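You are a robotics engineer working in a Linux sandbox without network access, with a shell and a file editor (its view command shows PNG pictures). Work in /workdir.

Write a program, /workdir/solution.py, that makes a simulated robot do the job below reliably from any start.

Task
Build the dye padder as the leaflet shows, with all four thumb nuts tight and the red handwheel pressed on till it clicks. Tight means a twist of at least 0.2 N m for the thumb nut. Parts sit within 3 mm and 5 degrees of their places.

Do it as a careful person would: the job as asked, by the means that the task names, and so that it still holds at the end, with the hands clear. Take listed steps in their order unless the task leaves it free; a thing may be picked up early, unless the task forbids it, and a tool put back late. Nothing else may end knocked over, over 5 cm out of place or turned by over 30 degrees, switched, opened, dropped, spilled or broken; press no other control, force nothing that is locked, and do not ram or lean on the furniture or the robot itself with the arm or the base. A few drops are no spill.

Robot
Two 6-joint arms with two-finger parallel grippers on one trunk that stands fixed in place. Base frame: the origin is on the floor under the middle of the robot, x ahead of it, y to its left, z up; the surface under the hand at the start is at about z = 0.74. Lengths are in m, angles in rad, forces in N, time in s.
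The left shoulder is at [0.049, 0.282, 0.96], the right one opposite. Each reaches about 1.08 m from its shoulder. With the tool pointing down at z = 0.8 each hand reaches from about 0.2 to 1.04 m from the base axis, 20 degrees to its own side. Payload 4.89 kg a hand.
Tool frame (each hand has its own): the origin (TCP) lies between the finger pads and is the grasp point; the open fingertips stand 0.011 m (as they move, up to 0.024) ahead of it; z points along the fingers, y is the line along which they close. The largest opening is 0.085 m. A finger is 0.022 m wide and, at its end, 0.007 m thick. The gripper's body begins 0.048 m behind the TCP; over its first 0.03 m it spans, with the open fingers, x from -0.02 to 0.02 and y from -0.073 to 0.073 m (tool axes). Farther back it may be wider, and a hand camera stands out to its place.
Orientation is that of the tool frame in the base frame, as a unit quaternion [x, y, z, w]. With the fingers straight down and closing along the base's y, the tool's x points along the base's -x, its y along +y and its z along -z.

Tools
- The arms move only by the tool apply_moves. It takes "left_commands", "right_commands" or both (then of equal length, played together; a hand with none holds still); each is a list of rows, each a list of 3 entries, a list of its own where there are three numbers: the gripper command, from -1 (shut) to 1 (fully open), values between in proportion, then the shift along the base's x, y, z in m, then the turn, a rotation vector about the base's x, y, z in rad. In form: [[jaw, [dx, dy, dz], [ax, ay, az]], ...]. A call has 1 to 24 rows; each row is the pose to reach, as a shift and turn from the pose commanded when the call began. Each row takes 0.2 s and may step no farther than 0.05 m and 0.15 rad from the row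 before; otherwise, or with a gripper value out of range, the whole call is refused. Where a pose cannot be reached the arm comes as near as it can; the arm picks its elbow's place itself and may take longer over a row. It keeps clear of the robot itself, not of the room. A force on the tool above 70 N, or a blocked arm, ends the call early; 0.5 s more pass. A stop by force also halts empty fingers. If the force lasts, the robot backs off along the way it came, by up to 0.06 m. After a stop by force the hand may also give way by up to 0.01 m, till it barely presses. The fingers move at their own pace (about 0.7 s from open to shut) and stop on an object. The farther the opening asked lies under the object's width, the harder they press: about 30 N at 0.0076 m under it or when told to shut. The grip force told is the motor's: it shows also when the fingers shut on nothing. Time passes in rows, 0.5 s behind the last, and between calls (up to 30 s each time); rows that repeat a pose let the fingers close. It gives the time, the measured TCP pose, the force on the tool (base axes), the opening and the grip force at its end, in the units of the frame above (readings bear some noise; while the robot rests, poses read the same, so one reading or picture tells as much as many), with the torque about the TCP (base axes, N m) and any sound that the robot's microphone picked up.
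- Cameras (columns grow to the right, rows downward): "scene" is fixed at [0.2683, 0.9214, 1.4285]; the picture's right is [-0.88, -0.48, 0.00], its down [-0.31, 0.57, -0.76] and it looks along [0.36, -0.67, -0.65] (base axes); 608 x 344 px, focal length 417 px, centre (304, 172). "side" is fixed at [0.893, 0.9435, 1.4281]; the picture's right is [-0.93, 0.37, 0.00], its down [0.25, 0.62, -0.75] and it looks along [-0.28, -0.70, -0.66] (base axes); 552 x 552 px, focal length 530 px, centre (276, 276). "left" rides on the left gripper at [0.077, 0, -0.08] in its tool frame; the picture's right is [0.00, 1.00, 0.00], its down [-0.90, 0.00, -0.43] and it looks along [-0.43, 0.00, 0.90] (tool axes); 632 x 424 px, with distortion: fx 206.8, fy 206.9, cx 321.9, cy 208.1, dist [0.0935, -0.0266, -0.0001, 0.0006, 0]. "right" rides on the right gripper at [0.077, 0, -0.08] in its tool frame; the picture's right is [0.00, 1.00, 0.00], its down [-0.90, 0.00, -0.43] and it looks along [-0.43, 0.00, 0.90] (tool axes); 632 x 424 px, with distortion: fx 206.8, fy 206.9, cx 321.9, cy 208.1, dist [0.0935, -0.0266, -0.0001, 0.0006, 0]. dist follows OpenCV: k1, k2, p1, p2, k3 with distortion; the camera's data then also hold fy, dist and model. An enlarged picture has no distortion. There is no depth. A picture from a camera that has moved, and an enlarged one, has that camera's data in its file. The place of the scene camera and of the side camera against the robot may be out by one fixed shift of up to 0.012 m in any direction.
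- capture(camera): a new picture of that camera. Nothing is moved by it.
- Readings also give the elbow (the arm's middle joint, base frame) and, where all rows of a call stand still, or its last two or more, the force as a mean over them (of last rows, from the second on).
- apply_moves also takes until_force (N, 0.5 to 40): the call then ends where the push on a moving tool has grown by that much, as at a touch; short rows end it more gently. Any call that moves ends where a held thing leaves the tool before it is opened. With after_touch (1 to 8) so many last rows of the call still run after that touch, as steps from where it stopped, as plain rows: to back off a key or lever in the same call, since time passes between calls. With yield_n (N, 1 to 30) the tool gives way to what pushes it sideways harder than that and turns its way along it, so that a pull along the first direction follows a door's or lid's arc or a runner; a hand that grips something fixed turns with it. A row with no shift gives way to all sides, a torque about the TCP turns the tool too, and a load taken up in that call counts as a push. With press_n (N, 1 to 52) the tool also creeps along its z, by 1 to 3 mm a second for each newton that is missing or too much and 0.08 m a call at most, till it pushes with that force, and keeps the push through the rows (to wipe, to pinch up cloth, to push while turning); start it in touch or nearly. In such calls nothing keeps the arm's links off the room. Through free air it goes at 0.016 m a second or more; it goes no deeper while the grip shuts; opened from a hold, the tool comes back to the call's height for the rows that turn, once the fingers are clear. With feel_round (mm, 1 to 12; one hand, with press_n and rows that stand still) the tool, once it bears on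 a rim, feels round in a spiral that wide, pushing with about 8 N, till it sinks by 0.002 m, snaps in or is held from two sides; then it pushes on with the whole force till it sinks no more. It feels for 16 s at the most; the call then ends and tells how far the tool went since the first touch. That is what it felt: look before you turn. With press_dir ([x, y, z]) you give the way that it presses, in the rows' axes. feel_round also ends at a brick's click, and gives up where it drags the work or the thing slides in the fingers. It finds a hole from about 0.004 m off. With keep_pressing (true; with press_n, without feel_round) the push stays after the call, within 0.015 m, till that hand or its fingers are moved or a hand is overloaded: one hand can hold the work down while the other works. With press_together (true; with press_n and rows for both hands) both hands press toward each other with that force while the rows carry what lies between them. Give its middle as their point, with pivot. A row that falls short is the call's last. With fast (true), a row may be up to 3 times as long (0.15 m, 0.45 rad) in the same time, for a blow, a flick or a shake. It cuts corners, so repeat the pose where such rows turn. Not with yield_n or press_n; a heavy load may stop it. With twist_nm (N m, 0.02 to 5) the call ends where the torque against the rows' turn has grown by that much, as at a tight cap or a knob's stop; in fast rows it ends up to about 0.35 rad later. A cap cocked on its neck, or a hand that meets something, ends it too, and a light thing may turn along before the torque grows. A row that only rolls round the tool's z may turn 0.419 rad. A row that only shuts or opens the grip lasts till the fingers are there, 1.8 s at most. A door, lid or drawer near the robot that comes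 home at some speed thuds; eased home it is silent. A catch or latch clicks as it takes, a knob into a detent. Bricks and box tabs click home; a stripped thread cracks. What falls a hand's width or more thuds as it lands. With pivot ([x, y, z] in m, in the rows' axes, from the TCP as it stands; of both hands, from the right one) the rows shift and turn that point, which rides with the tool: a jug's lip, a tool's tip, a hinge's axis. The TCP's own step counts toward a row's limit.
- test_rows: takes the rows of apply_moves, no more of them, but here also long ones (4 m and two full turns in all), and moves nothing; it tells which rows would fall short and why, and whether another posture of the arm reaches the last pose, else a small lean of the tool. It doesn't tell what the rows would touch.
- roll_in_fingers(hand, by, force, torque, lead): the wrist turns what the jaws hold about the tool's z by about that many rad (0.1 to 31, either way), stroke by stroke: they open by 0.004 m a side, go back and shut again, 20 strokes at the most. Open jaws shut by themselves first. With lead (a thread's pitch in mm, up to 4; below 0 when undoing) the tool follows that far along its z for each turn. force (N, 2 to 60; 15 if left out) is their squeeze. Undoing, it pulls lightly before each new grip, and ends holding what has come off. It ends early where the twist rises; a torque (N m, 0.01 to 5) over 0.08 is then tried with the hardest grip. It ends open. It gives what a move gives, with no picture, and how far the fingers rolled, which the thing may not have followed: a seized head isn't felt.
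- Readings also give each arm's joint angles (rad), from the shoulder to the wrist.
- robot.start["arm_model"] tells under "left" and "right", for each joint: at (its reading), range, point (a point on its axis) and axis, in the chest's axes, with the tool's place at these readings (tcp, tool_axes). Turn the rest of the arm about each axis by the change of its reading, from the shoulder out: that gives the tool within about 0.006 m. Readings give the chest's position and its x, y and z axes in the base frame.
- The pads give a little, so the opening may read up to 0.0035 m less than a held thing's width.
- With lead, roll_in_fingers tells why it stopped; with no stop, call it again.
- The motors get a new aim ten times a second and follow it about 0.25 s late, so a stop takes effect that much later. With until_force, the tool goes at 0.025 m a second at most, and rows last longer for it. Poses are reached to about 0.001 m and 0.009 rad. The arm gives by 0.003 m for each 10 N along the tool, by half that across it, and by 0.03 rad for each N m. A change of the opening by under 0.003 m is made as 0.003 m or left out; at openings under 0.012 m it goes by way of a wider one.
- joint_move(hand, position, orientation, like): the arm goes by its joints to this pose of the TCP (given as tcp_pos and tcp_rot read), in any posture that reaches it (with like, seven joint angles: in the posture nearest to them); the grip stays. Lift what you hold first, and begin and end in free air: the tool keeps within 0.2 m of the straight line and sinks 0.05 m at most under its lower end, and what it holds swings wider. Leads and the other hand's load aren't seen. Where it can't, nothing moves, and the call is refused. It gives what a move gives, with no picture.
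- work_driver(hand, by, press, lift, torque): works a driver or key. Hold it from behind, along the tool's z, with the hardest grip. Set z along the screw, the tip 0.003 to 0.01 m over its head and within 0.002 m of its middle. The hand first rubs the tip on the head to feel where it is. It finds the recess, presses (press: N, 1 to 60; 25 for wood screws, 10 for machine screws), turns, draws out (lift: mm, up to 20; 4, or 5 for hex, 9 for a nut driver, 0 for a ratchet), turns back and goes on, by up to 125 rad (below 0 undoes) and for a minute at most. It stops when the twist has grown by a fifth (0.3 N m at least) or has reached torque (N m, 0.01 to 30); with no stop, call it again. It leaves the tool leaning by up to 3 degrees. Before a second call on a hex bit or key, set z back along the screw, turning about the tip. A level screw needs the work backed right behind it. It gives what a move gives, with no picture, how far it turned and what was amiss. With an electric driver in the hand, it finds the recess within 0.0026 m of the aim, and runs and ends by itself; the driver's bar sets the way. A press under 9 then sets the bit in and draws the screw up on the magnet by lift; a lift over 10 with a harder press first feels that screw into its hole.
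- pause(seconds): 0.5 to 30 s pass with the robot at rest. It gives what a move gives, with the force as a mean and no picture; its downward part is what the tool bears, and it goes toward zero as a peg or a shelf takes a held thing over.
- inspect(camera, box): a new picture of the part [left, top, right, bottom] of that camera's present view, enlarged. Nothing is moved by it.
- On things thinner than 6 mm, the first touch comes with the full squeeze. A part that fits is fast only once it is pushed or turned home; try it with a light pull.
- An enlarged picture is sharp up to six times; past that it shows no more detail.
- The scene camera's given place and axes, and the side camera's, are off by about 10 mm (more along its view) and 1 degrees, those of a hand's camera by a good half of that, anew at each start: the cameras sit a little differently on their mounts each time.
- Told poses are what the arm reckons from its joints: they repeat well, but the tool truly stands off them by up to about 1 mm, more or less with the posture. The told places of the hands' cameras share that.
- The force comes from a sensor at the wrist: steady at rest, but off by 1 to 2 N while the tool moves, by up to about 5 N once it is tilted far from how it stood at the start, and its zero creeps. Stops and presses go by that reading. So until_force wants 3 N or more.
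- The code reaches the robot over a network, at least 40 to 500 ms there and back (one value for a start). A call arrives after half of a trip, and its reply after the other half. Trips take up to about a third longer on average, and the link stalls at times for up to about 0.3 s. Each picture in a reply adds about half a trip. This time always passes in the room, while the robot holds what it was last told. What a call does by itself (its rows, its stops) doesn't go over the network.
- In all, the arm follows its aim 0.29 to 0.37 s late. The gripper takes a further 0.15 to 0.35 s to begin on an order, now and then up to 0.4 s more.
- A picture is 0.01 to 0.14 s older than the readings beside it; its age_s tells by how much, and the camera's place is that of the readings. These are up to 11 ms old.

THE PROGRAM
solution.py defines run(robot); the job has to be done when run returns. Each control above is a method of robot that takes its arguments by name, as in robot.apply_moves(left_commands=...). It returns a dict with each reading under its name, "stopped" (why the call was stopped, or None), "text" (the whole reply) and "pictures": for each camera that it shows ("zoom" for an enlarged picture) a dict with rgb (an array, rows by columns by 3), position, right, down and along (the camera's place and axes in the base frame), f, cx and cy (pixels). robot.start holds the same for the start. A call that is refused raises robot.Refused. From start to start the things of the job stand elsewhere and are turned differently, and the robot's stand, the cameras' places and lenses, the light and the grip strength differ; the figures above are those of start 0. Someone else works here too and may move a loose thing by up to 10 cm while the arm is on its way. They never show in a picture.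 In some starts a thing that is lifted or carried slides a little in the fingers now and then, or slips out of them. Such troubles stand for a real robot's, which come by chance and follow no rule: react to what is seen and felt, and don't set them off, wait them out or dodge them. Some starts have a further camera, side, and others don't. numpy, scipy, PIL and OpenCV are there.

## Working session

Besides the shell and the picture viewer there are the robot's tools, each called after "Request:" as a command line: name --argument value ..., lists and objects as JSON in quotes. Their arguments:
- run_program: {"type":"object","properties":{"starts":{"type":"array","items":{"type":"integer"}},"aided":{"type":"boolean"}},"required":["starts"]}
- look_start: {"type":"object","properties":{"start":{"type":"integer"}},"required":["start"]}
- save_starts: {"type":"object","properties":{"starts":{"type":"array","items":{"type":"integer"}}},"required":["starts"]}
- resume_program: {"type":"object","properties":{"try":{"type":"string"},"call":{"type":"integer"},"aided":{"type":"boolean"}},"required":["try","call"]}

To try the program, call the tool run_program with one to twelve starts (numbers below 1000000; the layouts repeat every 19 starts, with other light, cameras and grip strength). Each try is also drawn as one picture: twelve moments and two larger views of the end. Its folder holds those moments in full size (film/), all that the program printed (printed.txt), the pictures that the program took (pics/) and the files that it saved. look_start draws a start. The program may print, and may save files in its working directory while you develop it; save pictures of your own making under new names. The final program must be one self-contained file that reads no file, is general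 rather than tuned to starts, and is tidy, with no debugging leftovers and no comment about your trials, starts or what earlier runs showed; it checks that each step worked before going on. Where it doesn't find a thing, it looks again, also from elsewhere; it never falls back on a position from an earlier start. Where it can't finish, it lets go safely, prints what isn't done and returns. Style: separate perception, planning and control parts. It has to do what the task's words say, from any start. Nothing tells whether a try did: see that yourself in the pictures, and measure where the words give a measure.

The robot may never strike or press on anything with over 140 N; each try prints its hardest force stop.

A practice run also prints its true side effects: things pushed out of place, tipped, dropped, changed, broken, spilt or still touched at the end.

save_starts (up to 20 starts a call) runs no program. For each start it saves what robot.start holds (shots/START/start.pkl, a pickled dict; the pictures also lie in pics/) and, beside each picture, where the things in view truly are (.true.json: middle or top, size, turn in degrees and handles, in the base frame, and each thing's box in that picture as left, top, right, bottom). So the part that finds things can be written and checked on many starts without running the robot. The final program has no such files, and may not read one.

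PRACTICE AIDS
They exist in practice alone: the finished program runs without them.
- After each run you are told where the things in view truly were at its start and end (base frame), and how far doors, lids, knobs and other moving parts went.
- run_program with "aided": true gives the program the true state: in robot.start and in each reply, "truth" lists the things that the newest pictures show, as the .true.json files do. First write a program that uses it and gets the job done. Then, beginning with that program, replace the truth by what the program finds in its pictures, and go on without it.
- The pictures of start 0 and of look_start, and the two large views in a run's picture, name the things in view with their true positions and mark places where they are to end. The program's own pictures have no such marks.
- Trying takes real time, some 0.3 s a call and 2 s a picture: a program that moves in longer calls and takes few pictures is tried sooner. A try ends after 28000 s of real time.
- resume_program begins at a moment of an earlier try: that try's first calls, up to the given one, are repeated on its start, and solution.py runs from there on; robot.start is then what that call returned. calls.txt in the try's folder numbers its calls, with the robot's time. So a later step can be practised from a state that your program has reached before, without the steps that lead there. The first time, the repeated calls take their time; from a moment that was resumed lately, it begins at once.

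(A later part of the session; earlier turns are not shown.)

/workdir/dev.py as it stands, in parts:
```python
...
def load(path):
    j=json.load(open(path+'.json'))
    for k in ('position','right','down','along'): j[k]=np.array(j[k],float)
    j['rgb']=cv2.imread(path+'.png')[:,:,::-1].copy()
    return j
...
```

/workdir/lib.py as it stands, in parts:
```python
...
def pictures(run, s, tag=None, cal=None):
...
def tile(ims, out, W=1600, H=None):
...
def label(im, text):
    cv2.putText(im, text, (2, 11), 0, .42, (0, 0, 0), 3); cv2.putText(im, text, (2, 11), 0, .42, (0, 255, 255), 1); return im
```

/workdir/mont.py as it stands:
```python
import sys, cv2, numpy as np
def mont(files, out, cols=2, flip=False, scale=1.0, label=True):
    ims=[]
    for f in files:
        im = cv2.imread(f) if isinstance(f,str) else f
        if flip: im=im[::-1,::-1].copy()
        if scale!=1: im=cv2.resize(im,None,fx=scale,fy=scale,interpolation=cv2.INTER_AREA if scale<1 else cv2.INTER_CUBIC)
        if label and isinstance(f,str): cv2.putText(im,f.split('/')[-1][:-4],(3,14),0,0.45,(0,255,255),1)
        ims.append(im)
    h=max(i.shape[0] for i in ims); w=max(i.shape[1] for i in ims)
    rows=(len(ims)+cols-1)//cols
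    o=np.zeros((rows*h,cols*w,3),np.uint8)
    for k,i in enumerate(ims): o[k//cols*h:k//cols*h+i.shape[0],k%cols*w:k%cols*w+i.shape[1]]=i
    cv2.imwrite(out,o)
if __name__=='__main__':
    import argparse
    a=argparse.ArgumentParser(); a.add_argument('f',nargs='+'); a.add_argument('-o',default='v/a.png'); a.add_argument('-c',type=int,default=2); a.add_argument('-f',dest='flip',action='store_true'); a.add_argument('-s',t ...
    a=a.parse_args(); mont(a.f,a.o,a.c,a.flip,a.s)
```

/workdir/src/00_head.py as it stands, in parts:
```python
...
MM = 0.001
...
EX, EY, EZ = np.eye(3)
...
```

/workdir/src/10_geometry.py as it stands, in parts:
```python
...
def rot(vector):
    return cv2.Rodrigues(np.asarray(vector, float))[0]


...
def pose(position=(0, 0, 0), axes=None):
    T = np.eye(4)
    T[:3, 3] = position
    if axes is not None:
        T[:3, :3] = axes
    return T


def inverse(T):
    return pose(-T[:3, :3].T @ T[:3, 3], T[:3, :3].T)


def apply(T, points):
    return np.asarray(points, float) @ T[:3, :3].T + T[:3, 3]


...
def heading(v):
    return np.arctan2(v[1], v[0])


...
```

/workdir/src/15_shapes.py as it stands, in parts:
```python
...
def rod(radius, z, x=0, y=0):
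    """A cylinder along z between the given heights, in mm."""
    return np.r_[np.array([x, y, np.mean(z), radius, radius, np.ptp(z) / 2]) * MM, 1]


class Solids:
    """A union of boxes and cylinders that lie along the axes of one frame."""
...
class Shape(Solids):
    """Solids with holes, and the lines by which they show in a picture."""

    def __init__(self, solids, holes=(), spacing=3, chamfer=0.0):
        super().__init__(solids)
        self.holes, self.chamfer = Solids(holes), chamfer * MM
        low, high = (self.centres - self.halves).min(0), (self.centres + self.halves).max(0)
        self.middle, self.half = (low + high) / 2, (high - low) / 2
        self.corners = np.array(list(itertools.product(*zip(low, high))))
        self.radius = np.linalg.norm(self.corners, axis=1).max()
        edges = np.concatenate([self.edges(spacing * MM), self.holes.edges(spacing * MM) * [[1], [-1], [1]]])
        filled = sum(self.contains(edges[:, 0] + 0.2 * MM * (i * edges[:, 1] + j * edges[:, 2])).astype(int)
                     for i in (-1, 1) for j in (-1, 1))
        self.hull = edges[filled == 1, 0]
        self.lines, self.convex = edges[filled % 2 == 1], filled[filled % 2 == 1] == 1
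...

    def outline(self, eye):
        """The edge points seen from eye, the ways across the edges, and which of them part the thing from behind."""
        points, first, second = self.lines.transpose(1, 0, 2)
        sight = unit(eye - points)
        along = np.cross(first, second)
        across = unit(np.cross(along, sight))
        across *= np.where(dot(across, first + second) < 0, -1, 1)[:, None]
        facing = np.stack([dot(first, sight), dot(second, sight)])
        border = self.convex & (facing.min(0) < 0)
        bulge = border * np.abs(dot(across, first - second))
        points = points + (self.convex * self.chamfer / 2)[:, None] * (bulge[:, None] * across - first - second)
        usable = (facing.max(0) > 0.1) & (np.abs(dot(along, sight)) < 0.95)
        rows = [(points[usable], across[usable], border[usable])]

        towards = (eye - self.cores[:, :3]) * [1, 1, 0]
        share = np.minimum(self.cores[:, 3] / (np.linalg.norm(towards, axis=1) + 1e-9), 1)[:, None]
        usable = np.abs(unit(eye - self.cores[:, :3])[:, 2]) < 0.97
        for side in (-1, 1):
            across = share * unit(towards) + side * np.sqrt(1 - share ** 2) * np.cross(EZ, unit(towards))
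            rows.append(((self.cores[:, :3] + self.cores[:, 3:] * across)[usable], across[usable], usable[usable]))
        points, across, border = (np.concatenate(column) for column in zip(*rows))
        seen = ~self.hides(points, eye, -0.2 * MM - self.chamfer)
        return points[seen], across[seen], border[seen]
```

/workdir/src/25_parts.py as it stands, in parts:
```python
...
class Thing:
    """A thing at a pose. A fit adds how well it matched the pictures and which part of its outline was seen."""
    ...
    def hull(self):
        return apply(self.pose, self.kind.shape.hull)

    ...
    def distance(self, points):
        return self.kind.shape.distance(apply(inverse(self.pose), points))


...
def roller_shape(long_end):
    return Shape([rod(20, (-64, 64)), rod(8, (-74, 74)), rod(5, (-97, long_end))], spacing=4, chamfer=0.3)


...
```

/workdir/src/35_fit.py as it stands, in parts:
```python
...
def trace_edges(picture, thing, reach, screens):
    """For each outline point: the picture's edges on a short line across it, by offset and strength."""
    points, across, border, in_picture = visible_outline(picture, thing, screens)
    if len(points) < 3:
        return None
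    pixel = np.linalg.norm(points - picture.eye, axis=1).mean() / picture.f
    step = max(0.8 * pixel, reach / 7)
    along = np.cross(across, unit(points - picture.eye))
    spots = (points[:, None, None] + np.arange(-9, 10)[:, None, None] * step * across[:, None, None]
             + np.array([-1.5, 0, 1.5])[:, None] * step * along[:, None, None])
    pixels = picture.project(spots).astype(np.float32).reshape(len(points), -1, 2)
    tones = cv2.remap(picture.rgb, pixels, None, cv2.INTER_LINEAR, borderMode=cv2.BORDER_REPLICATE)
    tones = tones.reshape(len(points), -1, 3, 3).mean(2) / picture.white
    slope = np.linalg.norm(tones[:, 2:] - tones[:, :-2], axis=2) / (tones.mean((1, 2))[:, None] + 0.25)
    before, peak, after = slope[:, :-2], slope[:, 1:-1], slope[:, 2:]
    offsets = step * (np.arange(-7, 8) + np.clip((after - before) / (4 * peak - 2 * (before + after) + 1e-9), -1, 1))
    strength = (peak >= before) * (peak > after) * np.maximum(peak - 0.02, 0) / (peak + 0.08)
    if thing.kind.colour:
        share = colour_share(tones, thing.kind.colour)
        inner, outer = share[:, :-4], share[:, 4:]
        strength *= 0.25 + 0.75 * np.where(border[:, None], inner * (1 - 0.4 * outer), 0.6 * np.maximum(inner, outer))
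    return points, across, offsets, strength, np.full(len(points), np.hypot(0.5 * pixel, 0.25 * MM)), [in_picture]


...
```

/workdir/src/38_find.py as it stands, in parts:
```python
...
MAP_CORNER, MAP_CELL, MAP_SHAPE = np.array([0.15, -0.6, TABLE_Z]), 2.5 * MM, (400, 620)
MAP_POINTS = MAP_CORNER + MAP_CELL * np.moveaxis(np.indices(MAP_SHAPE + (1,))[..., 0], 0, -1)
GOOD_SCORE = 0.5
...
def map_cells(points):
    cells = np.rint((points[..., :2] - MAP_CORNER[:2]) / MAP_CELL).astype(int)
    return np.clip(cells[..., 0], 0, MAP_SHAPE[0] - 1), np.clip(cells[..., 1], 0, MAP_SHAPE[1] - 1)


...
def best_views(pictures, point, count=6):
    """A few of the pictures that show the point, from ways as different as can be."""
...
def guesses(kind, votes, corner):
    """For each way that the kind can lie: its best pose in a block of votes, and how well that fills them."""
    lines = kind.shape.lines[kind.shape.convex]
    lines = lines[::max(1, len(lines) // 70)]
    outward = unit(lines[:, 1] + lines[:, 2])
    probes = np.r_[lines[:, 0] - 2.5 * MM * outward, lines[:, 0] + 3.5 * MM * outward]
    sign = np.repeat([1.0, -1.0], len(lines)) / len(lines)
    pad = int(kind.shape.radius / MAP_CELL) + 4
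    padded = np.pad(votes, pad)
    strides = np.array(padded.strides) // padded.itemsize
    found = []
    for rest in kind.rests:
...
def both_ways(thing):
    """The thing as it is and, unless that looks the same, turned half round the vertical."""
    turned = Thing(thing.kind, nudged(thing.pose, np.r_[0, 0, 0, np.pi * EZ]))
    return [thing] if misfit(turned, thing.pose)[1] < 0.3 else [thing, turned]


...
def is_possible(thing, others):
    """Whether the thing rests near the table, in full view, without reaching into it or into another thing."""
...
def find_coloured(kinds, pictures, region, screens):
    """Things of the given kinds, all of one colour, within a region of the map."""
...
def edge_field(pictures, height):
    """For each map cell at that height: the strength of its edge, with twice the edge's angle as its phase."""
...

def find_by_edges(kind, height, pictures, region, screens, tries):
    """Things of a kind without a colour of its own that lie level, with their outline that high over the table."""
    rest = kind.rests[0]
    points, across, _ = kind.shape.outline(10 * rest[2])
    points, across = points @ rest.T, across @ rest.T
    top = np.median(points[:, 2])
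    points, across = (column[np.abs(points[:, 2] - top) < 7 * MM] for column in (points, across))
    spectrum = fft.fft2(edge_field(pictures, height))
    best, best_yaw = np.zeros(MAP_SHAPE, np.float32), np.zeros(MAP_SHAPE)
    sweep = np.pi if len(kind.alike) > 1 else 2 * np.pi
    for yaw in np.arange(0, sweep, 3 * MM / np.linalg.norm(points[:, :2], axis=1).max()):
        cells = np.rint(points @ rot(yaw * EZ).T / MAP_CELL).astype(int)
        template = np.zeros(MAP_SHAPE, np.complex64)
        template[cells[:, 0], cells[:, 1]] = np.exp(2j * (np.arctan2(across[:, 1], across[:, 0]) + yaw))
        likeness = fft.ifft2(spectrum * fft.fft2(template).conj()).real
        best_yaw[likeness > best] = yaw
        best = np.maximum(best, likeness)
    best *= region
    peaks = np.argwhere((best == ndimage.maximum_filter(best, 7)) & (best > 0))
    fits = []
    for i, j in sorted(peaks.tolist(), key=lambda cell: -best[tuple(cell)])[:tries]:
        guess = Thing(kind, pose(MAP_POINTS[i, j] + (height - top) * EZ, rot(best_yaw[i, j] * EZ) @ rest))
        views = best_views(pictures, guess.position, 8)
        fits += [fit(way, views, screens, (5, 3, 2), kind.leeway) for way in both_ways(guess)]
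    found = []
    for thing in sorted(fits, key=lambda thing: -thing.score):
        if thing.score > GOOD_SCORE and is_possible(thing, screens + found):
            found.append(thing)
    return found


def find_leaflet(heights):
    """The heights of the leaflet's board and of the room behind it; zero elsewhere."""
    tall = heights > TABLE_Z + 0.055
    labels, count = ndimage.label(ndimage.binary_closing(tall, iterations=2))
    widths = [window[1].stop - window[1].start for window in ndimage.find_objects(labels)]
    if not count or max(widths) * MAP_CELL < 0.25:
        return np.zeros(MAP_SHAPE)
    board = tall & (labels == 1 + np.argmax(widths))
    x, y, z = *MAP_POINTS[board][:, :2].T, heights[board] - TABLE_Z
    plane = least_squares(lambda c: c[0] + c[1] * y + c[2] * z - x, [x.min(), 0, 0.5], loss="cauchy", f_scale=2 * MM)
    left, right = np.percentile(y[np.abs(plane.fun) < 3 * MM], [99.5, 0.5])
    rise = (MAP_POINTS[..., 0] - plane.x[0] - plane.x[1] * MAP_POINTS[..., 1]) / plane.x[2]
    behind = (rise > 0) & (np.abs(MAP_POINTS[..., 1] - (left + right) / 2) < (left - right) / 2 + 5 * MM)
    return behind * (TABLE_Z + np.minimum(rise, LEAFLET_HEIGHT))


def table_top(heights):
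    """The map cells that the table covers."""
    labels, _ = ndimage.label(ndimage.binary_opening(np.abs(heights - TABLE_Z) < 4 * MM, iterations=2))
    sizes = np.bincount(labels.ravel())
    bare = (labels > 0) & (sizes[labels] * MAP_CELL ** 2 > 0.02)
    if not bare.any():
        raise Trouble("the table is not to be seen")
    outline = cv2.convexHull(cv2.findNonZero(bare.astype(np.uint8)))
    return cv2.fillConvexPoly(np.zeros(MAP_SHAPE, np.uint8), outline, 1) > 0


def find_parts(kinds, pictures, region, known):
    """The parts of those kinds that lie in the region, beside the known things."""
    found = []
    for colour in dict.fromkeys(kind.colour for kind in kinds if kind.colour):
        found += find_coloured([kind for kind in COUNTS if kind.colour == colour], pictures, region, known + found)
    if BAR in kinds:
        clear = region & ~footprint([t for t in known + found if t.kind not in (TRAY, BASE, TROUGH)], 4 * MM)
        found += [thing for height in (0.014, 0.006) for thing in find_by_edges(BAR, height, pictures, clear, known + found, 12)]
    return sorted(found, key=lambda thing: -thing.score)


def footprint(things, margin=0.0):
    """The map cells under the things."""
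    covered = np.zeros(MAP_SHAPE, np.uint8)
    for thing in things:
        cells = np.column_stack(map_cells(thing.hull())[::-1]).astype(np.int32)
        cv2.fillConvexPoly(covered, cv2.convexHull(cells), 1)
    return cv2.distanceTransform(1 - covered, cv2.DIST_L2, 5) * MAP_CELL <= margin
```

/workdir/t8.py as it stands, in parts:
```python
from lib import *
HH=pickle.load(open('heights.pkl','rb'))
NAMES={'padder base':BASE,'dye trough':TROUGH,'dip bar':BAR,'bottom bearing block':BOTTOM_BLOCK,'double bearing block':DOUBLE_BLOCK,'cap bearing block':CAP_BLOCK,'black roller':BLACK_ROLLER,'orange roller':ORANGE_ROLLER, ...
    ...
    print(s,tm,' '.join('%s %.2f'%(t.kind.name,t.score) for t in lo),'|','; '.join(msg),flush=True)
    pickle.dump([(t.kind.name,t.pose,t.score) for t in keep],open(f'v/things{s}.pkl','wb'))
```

View /workdir/v/a.png

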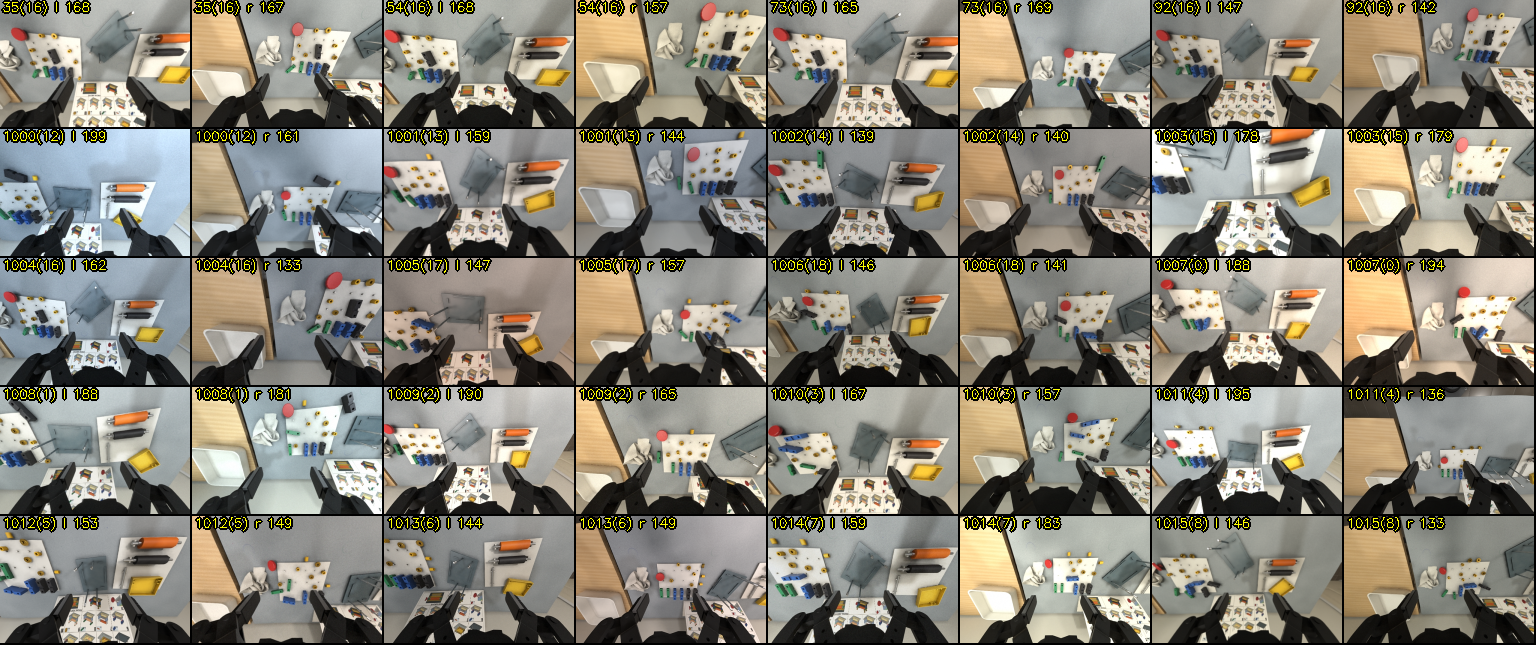

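```bash
cd /workdir; cat > t10.py <<'E'
from lib import *
for s in list(range(0,19,3))+[35,54,73,92]+list(range(1000,1016)):
    d=pickle.load(open(f'shots/{s}/start.pkl','rb')); o=f'{s} '
    for h in('left','right'):
        p=d['pictures'][h]; T=pose(d[h+'_tcp_pos'],Rotation.from_quat(d[h+'_tcp_rot']).as_matrix())
        M=inverse(T)@pose(p['position'],np.c_[p['right'],p['down'],p['along']])
        o+=f"| {p['rgb'].shape[1::-1]} f{p['f']:.0f} c{p['cx']:.0f},{p['cy']:.0f} k{np.round(p.get('dist',[0,0])[:2],2)} {(M[:3,3]*1000).round(0)} {np.degrees(np.arcsin(M[0,2])):.1f} z{T[2,3]:.2f} "
    print(o, list(d['pictures'])[3:])
E
python t10.py
```

```text
0 | (632, 424) f207 c322,208 k[ 0.09 -0.03] [ 77.   1. -81.] -25.5 z1.03 | (632, 424) f207 c322,208 k[ 0.09 -0.03] [ 77.  -0. -79.] -25.5 z1.02  ['side']
3 | (632, 424) f207 c322,208 k[ 0.09 -0.03] [ 77.  -1. -81.] -25.5 z1.08 | (632, 424) f207 c322,208 k[ 0.09 -0.03] [ 77.   0. -79.] -25.5 z1.08  ['side']
6 | (632, 424) f207 c322,208 k[ 0.09 -0.03] [ 76.   1. -81.] -25.6 z1.04 | (632, 424) f207 c322,208 k[ 0.09 -0.03] [ 77.   1. -79.] -25.5 z0.99  ['side']
9 | (632, 424) f207 c322,208 k[ 0.09 -0.03] [ 77.   1. -81.] -25.4 z1.08 | (632, 424) f207 c322,208 k[ 0.09 -0.03] [ 78.  -0. -79.] -25.5 z1.01  ['side']
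12 | (632, 424) f207 c322,208 k[ 0.09 -0.03] [ 78.   0. -80.] -25.5 z1.01 | (632, 424) f207 c322,208 k[ 0.09 -0.03] [ 77.  -0. -79.] -25.4 z1.06  ['side']
15 | (632, 424) f207 c322,208 k[ 0.09 -0.03] [ 77.   1. -81.] -25.5 z1.00 | (632, 424) f207 c322,208 k[ 0.09 -0.03] [ 78.   0. -79.] -25.5 z1.02  ['side']
18 | (632, 424) f207 c322,208 k[ 0.09 -0.03] [ 77.   1. -81.] -25.5 z1.05 | (632, 424) f207 c322,208 k[ 0.09 -0.03] [ 78.   0. -80.] -25.5 z1.02  ['side']
35 | (632, 424) f207 c322,208 k[ 0.09 -0.03] [ 76.   0. -81.] -25.5 z1.03 | (632, 424) f207 c322,208 k[ 0.09 -0.03] [ 77.   0. -79.] -25.5 z1.03  ['side']
54 | (632, 424) f207 c322,208 k[ 0.09 -0.03] [ 76.   1. -81.] -25.4 z1.01 | (632, 424) f207 c322,208 k[ 0.09 -0.03] [ 77.   1. -79.] -25.5 z1.01  ['side']
73 | (632, 424) f207 c322,208 k[ 0.09 -0.03] [ 77.   1. -81.] -25.5 z1.02 | (632, 424) f207 c322,208 k[ 0.09 -0.03] [ 77.   1. -79.] -25.6 z1.03  ['side']
92 | (632, 424) f207 c322,208 k[ 0.09 -0.03] [ 76.  -1. -81.] -25.5 z1.07 | (632, 424) f207 c322,208 k[ 0.09 -0.03] [ 77.   0. -79.] -25.5 z1.09  ['side']
1000 | (632, 424) f207 c322,208 k[ 0.09 -0.03] [ 77.   1. -81.] -25.6 z0.99 | (632, 424) f207 c322,208 k[ 0.09 -0.03] [ 78.   0. -79.] -25.5 z1.00  ['side']
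1001 | (632, 424) f207 c322,208 k[ 0.09 -0.03] [ 76.  -0. -81.] -25.5 z1.01 | (632, 424) f207 c322,208 k[ 0.09 -0.03] [ 76.   0. -79.] -25.5 z1.04  ['side']
1002 | (632, 424) f207 c322,208 k[ 0.09 -0.03] [ 76.  -1. -81.] -25.5 z1.03 | (632, 424) f207 c322,208 k[ 0.09 -0.03] [ 76.   1. -79.] -25.5 z1.07  ['side']
1003 | (632, 424) f207 c322,208 k[ 0.09 -0.03] [ 77.  -1. -80.] -25.4 z0.99 | (632, 424) f207 c322,208 k[ 0.09 -0.03] [ 77.  -0. -80.] -25.4 z1.06  ['side']
1004 | (632, 424) f207 c322,208 k[ 0.09 -0.03] [ 77.   0. -80.] -25.4 z1.06 | (632, 424) f207 c322,208 k[ 0.09 -0.03] [ 78.  -0. -79.] -25.5 z0.99  ['side']
1005 | (632, 424) f207 c322,208 k[ 0.09 -0.03] [ 78.  -0. -81.] -25.5 z1.00 | (632, 424) f207 c322,208 k[ 0.09 -0.03] [ 77.  -1. -79.] -25.6 z1.01  ['side']
1006 | (632, 424) f207 c322,208 k[ 0.09 -0.03] [ 77.   1. -81.] -25.4 z1.09 | (632, 424) f207 c322,208 k[ 0.09 -0.03] [ 73.   1. -71.] -25.4 z1.01  ['side']
1007 | (632, 424) f207 c322,208 k[ 0.09 -0.03] [ 78.   0. -81.] -25.5 z1.07 | (632, 424) f207 c322,208 k[ 0.09 -0.03] [ 77.  -1. -79.] -25.5 z1.02  ['side']
1008 | (632, 424) f207 c322,208 k[ 0.09 -0.03] [ 76.   0. -81.] -25.5 z1.00 | (632, 424) f207 c322,208 k[ 0.09 -0.03] [ 77.   1. -79.] -25.5 z1.05  ['side']
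1009 | (632, 424) f207 c322,208 k[ 0.09 -0.03] [ 77.   1. -81.] -25.5 z1.09 | (632, 424) f207 c322,208 k[ 0.09 -0.03] [ 78.   0. -79.] -25.5 z0.99  ['side']
1010 | (632, 424) f207 c322,208 k[ 0.09 -0.03] [ 76.  -0. -80.] -25.5 z1.01 | (632, 424) f207 c322,208 k[ 0.09 -0.03] [ 80.   0. -78.] -25.5 z1.06  ['side']
1011 | (632, 424) f207 c322,208 k[ 0.09 -0.03] [ 78.   0. -80.] -25.5 z1.07 | (632, 424) f207 c322,208 k[ 0.09 -0.03] [ 77.  -1. -79.] -25.6 z1.08  ['side']
1012 | (632, 424) f207 c322,208 k[ 0.09 -0.03] [ 77.   1. -81.] -25.5 z1.00 | (632, 424) f207 c322,208 k[ 0.09 -0.03] [ 77.   0. -80.] -25.5 z1.01  ['side']
1013 | (632, 424) f207 c322,208 k[ 0.09 -0.03] [ 78.  -0. -81.] -25.5 z1.04 | (632, 424) f207 c322,208 k[ 0.09 -0.03] [ 77.  -1. -80.] -25.5 z1.05  ['side']
1014 | (632, 424) f207 c322,208 k[ 0.09 -0.03] [ 78.  -0. -81.] -25.5 z0.99 | (632, 424) f207 c322,208 k[ 0.09 -0.03] [ 77.  -0. -79.] -25.5 z1.08  ['side']
1015 | (632, 424) f207 c322,208 k[ 0.09 -0.03] [ 76.   1. -80.] -25.5 z1.09 | (632, 424) f207 c322,208 k[ 0.09 -0.03] [ 77.   1. -80.] -25.5 z1.09  ['side']
```

```bash
cd /workdir; python - <<'E'
import re
def sub(f,a,b,c=1):
    s=open(f).read(); assert s.count(a)>=1,(f,a); open(f,'w').write(s.replace(a,b) if c==0 else s.replace(a,b,c))
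sub('src/15_shapes.py','''    """Solids with holes, and the lines by which they show in a picture."""

    def __init__(self, solids, holes=(), spacing=3, chamfer=0.0):
        super().__init__(solids)
        self.holes, self.chamfer = Solids(holes), chamfer * MM
''','''    """Solids with holes, and the lines by which they show in a picture. Bare solids lack the thing's colour."""

    def __init__(self, solids, holes=(), spacing=3, chamfer=0.0, bare=()):
        super().__init__([*solids, *bare])
        self.holes, self.bare, self.chamfer = Solids(holes), Solids(bare), chamfer * MM
''')
sub('src/15_shapes.py','''    def outline(self, eye):''','''    def is_coloured(self, points):
        return self.bare.distance(points) > MM

    def outline(self, eye):''')
sub('src/25_parts.py','''    return Shape([rod(20, (-64, 64)), rod(8, (-74, 74)), rod(5, (-97, long_end))], spacing=4, chamfer=0.3)''',
'''    return Shape([rod(20, (-64, 64))], spacing=4, chamfer=0.3, bare=[rod(8, (-74, 74)), rod(5, (-97, long_end))])''')
sub('src/35_fit.py','''        strength *= 0.25 + 0.75 * np.where(border[:, None], inner * (1 - 0.4 * outer), 0.6 * np.maximum(inner, outer))
''','''        agrees = np.where(border[:, None], inner * (1 - 0.4 * outer), 0.6 * np.maximum(inner, outer))
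        coloured = thing.kind.shape.is_coloured(apply(inverse(thing.pose), points))
        strength *= 0.25 + 0.75 * np.where(coloured[:, None], agrees, 0.6)
''')
sub('src/38_find.py','''    lines = kind.shape.lines[kind.shape.convex]
''','''    lines = kind.shape.lines[kind.shape.convex & kind.shape.is_coloured(kind.shape.lines[:, 0])]
''')
E
cat > t11.py <<'E'
from lib import *
# overlay of rollers in close-ups
ims=[]
for s in (0,2):
    P=pictures('007',s); print([p.tag for p in P])
E
python t11.py; python t8.py 2 3 6 10 12
```

```text
['cal', 'cal', 'cal', 'cal', 'cal', 'cal', 'cal', 'cal', 'cal', 'cal', 'cal', 'cal', 'cal', 'cal', 'cal', 'cal', 'z1', 'z6', 'fingers', 'fingers', 'fingers', 'fingers', 'gripper', 'gripper', 'gripper', 'gripper', 'gripper', 'gripper', 'trough', 'roller', 'base', 'base', 'base', 'part', 'part', 'part', 'wheel', 'wheel', 'wheel', 'wheel']
['cal', 'cal', 'cal', 'cal', 'cal', 'cal', 'cal', 'cal', 'cal', 'cal', 'cal', 'cal', 'cal', 'cal', 'cal', 'cal', 'z1', 'z6', 'fingers', 'fingers', 'fingers', 'fingers', 'gripper', 'gripper', 'gripper', 'gripper', 'gripper', 'gripper', 'trough', 'roller', 'base', 'base', 'base', 'part', 'part', 'part', 'wheel', 'wheel']
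2 2+6s spring buffer 0.58 thumb nut 0.61 | extra dip bar 0.61/0.76 (747 506); extra thumb nut 0.51/0.61 (870 281); OFF dip bar [0.746, 0.511, 0.754] 221
3 2+6s tray 0.60 tray 0.66 | extra dip bar 0.59/0.66 (680 536); extra bottom block 0.75/0.83 (713 942); extra thumb nut 0.76/0.78 (618 83); OFF dip bar [0.761, 0.458, 0.754] 3; OFF thumb nut [0.617, 0.082, 0.75] 63
6 2+6s tray 0.58 spring buffer 0.62 | extra dip bar 0.66/0.74 (750 454); MISSING spring buffer; extra thumb nut 0.55/0.70 (878 231); OFF dip bar [0.747, 0.456, 0.754] 182; OFF spring buffer [0.633, 0.091, 0.749] 62; OFF spring buffer [0.694, 0.089, 0.749] 7
10 2+5s spring buffer 0.59 thumb nut 0.60 | extra dip bar 0.70/0.71 (577 -453); extra thumb nut 0.58/0.60 (950 661); OFF dip bar [0.8, 0.459, 0.754] 4
12 3+6s tray 0.61 dip bar 0.71 | extra dip bar 0.68/0.71 (634 313); OFF dip bar [0.791, 0.506, 0.754] 187
```

```bash
cd /workdir; python - <<'E'
s=open('src/38_find.py').read()
a=s.index('def find_by_edges'); b=s.index('def find_leaflet')
s=s[:a]+'''def find_by_edges(kind, height, pictures, region, screens, tries):
    """Things of a kind without a colour of its own that lie level, with their outline that high over the table.

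    Edges count for a pose where they follow its outline, and against it where they run on past its corners.
    """
    rest = kind.rests[0]
    points, across, _ = kind.shape.outline(10 * rest[2])
    points, across = points @ rest.T, across @ rest.T
    top = np.median(points[:, 2])
    points, across = (column[np.abs(points[:, 2] - top) < 7 * MM] for column in (points, across))
    onward = np.concatenate([points + step * 0.02 * np.cross(EZ, across) for step in (-1, 1)])
    past = kind.shape.distance(onward @ rest) > 4 * MM
    weights = np.r_[np.ones(len(points)), -np.ones(past.sum())]
    points, across = np.r_[points, onward[past]], np.r_[across, np.tile(across, (2, 1))[past]]
    spectrum = fft.fft2(edge_field(pictures, height) * (region & ~known_edges(screens)))
    best, best_yaw = np.zeros(MAP_SHAPE, np.float32), np.zeros(MAP_SHAPE)
    sweep = np.pi if len(kind.alike) > 1 else 2 * np.pi
    for yaw in np.arange(0, sweep, 3 * MM / kind.shape.radius):
        cells = np.rint(points @ rot(yaw * EZ).T / MAP_CELL).astype(int)
        template = np.zeros(MAP_SHAPE, np.complex64)
        template[cells[:, 0], cells[:, 1]] = weights * np.exp(2j * (np.arctan2(across[:, 1], across[:, 0]) + yaw))
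        likeness = fft.ifft2(spectrum * fft.fft2(template).conj()).real
        best_yaw[likeness > best] = yaw
        best = np.maximum(best, likeness)
    best *= region
    peaks = np.argwhere((best == ndimage.maximum_filter(best, 7)) & (best > 0.5 * best.max()))
    fits = []
    for i, j in sorted(peaks.tolist(), key=lambda cell: -best[tuple(cell)])[:tries]:
        guess = Thing(kind, pose(MAP_POINTS[i, j] + (height - top) * EZ, rot(best_yaw[i, j] * EZ) @ rest))
        views = best_views(pictures, guess.position, 8)
        fits += [(best[i, j], fit(way, views, screens, (5, 3, 2), kind.leeway)) for way in both_ways(guess)]
    found = []
    for _, thing in sorted(fits, key=lambda pair: -pair[0] * pair[1].score):
        if thing.score > GOOD_SCORE and is_possible(thing, screens + found):
            found.append(thing)
    return found


'''+s[b:]
a=s.index('def find_parts')
s=s[:a]+'''def find_parts(kinds, pictures, region, known):
    """The parts of those kinds that lie in the region, beside the known things."""
    found = []
    for colour in dict.fromkeys(kind.colour for kind in kinds if kind.colour):
        found += find_coloured([kind for kind in COUNTS if kind.colour == colour], pictures, region, known + found)
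    if BAR in kinds:
        found += find_by_edges(BAR, 0.011, pictures, region, known + found, 8)[:1]
    return sorted(found, key=lambda thing: -thing.score)


def within(cells, margin):
    return cv2.distanceTransform((cells == 0).astype(np.uint8), cv2.DIST_L2, 5) * MAP_CELL <= margin


def footprint(things, margin=0.0):
    """The map cells under the things."""
    covered = np.zeros(MAP_SHAPE, np.uint8)
    for thing in things:
        cells = np.column_stack(map_cells(thing.hull())[::-1]).astype(np.int32)
        cv2.fillConvexPoly(covered, cv2.convexHull(cells), 1)
    return within(covered, margin)


def known_edges(things):
    """The map cells whose edges the things account for."""
    covered = footprint([thing for thing in things if thing.kind not in (TRAY, BASE, TROUGH)])
    for thing in things:
        covered[map_cells(thing.hull())] = True
    return within(covered, 7 * MM)
'''
s=s.replace('''    outline = cv2.convexHull(cv2.findNonZero(bare.astype(np.uint8)))
    return cv2.fillConvexPoly(np.zeros(MAP_SHAPE, np.uint8), outline, 1) > 0''','''    outline = cv2.convexHull(cv2.findNonZero(bare.astype(np.uint8)))
    return ~within(cv2.fillConvexPoly(np.zeros(MAP_SHAPE, np.uint8), outline, 1) == 0, 12 * MM)''')
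open('src/38_find.py','w').write(s)
E
(python t8.py 0 1 2 3 4 5 6 7 8 9 > v/o1.txt &  python t8.py 10 11 12 13 14 15 16 17 18 > v/o2.txt; wait); cat v/o1.txt v/o2.txt
```

```text
0 2+5s tray 0.65 dip bar 0.65 | extra thumb nut 0.63/0.83 (876 295); OFF dip bar [0.746, 0.461, 0.754] 4
1 3+4s tray 0.61 tray 0.63 | OFF dip bar [0.703, 0.441, 0.754] 4
2 2+5s spring buffer 0.58 thumb nut 0.61 | MISSING dip bar; extra thumb nut 0.51/0.61 (870 281); OFF dip bar [0.746, 0.511, 0.754] 1000
3 3+5s tray 0.60 dip bar 0.61 | extra thumb nut 0.76/0.78 (618 83); OFF dip bar [0.761, 0.458, 0.754] 318; OFF thumb nut [0.617, 0.082, 0.75] 63
4 3+4s thumb nut 0.57 tray 0.71 | MISSING trough; MISSING bottom block; MISSING double block; MISSING cap block; OFF trough [0.899, 0.677, 0.76] 1000; OFF dip bar [0.846, 0.503, 0.754] 142; OFF bottom block [0.884, 0.129, 0.766] 65; OFF double block [0.877, 0.015, 0.768] 1000; OFF double block [0.878, -0.035, 0.768] 1000; OFF cap block [0.881, -0.135, 0.757] 50
5 3+6s spring buffer 0.55 dip bar 0.56 | extra thumb nut 0.63/0.73 (841 686); OFF dip bar [0.738, 0.509, 0.754] 361
6 3+6s tray 0.59 spring buffer 0.62 | MISSING spring buffer; extra thumb nut 0.55/0.70 (878 231); OFF spring buffer [0.633, 0.091, 0.749] 62; OFF spring buffer [0.694, 0.089, 0.749] 7
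7 3+6s dip bar 0.50 tray 0.63 | extra bottom block 0.73/0.81 (712 936); OFF dip bar [0.696, 0.461, 0.754] 396
8 3+4s base 0.75 thumb nut 0.75 | MISSING trough; MISSING bottom block; MISSING double block; MISSING cap block; OFF trough [0.875, 0.589, 0.76] 1000; OFF dip bar [0.846, 0.461, 0.754] 86; OFF bottom block [0.901, 0.001, 0.766] 104; OFF double block [0.868, -0.095, 0.768] 80; OFF cap block [0.928, -0.135, 0.755] 1000; OFF cap block [0.903, -0.22, 0.755] 1000
9 3+5s tray 0.69 tray 0.74 | MISSING dip bar; OFF dip bar [0.804, 0.381, 0.754] 1000
10 2+5s spring buffer 0.59 thumb nut 0.60 | extra thumb nut 0.58/0.60 (950 661)
11 3+5s dip bar 0.54 tray 0.69 | extra thumb nut 0.73/0.76 (932 660); OFF dip bar [0.836, 0.504, 0.754] 388
12 2+5s tray 0.61 tray 0.73 | 
13 3+4s dip bar 0.64 tray 0.74 | OFF dip bar [0.702, 0.504, 0.754] 6
14 3+4s dip bar 0.56 tray 0.66 | MISSING trough; MISSING spring buffer; OFF trough [0.733, 0.733, 0.759] 1000; OFF dip bar [0.692, 0.494, 0.754] 4; OFF spring buffer [0.655, -0.181, 0.749] 126
15 3+5s tray 0.60 dip bar 0.71 | OFF dip bar [0.708, 0.485, 0.754] 4
16 3+5s tray 0.60 tray 0.67 | MISSING orange roller; OFF orange roller [0.526, 0.433, 0.77] 1000
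17 3+6s dip bar 0.61 tray 0.63 | extra thumb nut 0.54/0.68 (971 607); OFF dip bar [0.859, 0.357, 0.754] 6; OFF thumb nut [0.821, -0.019, 0.75] 4
18 4+5s thumb nut 0.56 spring buffer 0.56 | extra black roller 0.51/0.85 (639 877); OFF dip bar [0.703, 0.388, 0.754] 4; OFF spring buffer [0.645, 0.045, 0.749] 5
```

```bash
cd /workdir; cat > t11.py <<'E'
from lib import *
HH=pickle.load(open('heights.pkl','rb')); ims=[]
for s in (2,3,5,7,9,11):
    S=pictures('008' if s<10 else '009',s,'survey'); H=HH[s]
    kinds={k.name:k for k in list(COUNTS)+[BASE,TRAY]}
    K=[Thing(kinds[n],T) for n,T,_ in pickle.load(open(f'v/things{s}.pkl','rb')) if n!='dip bar']
    region=table_top(H)&(find_leaflet(H)==0)
    F=edge_field(S,0.013)*(region&~known_edges(K))
    hsv=np.dstack([(np.angle(F)%(2*np.pi))/np.pi*90,np.full(F.shape,255),np.clip(np.abs(F)*400,0,255)]).astype(np.uint8)
    im=cv2.cvtColor(hsv,cv2.COLOR_HSV2BGR)[100:340,130:560]
    ims.append(label(im.copy(),str(s)))
    if s in(2,3,5): ims.append(cv2.applyColorMap(np.clip((H-0.735)/0.035*255,0,255).astype(np.uint8),cv2.COLORMAP_JET)[100:340,130:560])
tile(ims,'v/a.png',1300)
E
python t11.py
```

```text
(no output)
```

View /workdir/v/a.png

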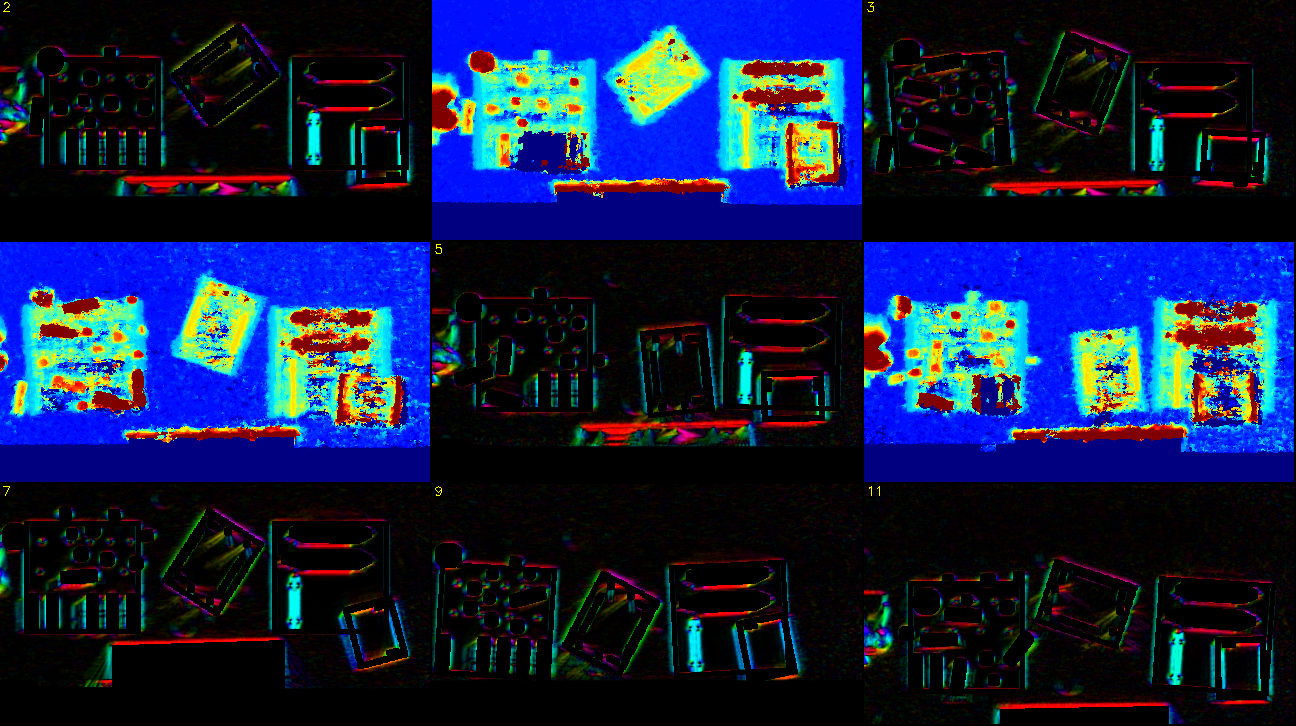

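```bash
cd /workdir; cat > t11.py <<'E'
from lib import *
from dev import rect
ims=[]; acc={0:[],1:[]}
for s in range(19):
    S=pictures('008' if s<10 else '009',s,'survey')
    K=[T for n,T,_ in pickle.load(open(f'v/things{s}.pkl','rb')) if n=='tray']
    K.sort(key=lambda T:T[1,3])
    for k,T in enumerate(K):
        if T[0,0]<0: T=T@pose(axes=rot(np.pi*EZ))
        if abs(T[0,0])<0.8: print(s,k,'turned'); continue
        V=[]
        for p in S:
            A=np.stack([T[:3,1]*.0006,T[:3,0]*.0006,apply(T,[-.15,-.15,.012])],1); A=np.r_[A,[[0,0,1]]]
            o=cv2.warpPerspective((p.rgb/p.white).astype(np.float32),p.matrix@A,(500,500),flags=cv2.INTER_LINEAR|cv2.WARP_INVERSE_MAP,borderValue=(np.nan,)*3)
            V.append(o)
        acc[k].append(np.nanmean(V,0))
        if k==0: print(s,T[:2,3].round(3),round(np.degrees(heading(T[:3,0]))),end=' | ')
for k in (0,1):
    m=np.nanmedian(acc[k],0); im=np.clip((m-0.5)*230,0,255).astype(np.uint8)[:,:,::-1]; im=cv2.resize(im,None,fx=1.5,fy=1.5,interpolation=cv2.INTER_CUBIC).copy()
    for v in range(-140,150,20):
        u=int((v+150)/0.4); cv2.putText(im,str(v),(u-10,10),0,.3,(0,255,255)); cv2.putText(im,str(v),(0,u+3),0,.3,(0,255,255)); im[u,::6]=(255,0,0); im[::6,u]=(255,0,0)
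    ims.append(im)
tile(ims,'v/a.png',1540)
E
python t11.py 2>&1 | grep -v -i warn
```

```text
  acc[k].append(np.nanmean(V,0))
0 [ 0.68 -0.06] 0 | 1 [ 0.64 -0.09] 3 | 2 [ 0.68 -0.02] 0 | 3 [ 0.68 -0.06] 4 | 4 [ 0.79 -0.01] 1 | 5 [ 0.68 -0.02] 0 | 6 [ 0.68 -0.07] 0 | 7 [ 0.63 -0.07] 0 | 8 [ 0.78 -0.07] 0 | 9 [ 0.74 -0.12] -3 | 10 [ 0.73 -0.07] 0 | 11 [ 0.78 -0.02] 0 | 12 [ 0.73 -0.02] 0 | 13 [ 0.63 -0.02] 1 | 14 [ 0.63 -0.02] 0 | 15 [ 0.63 -0.03] -3 | 16 [ 0.64 -0.16] -5 | 17 [ 0.78 -0.17] 0 | 18 [ 0.63 -0.12] 0 | 
```

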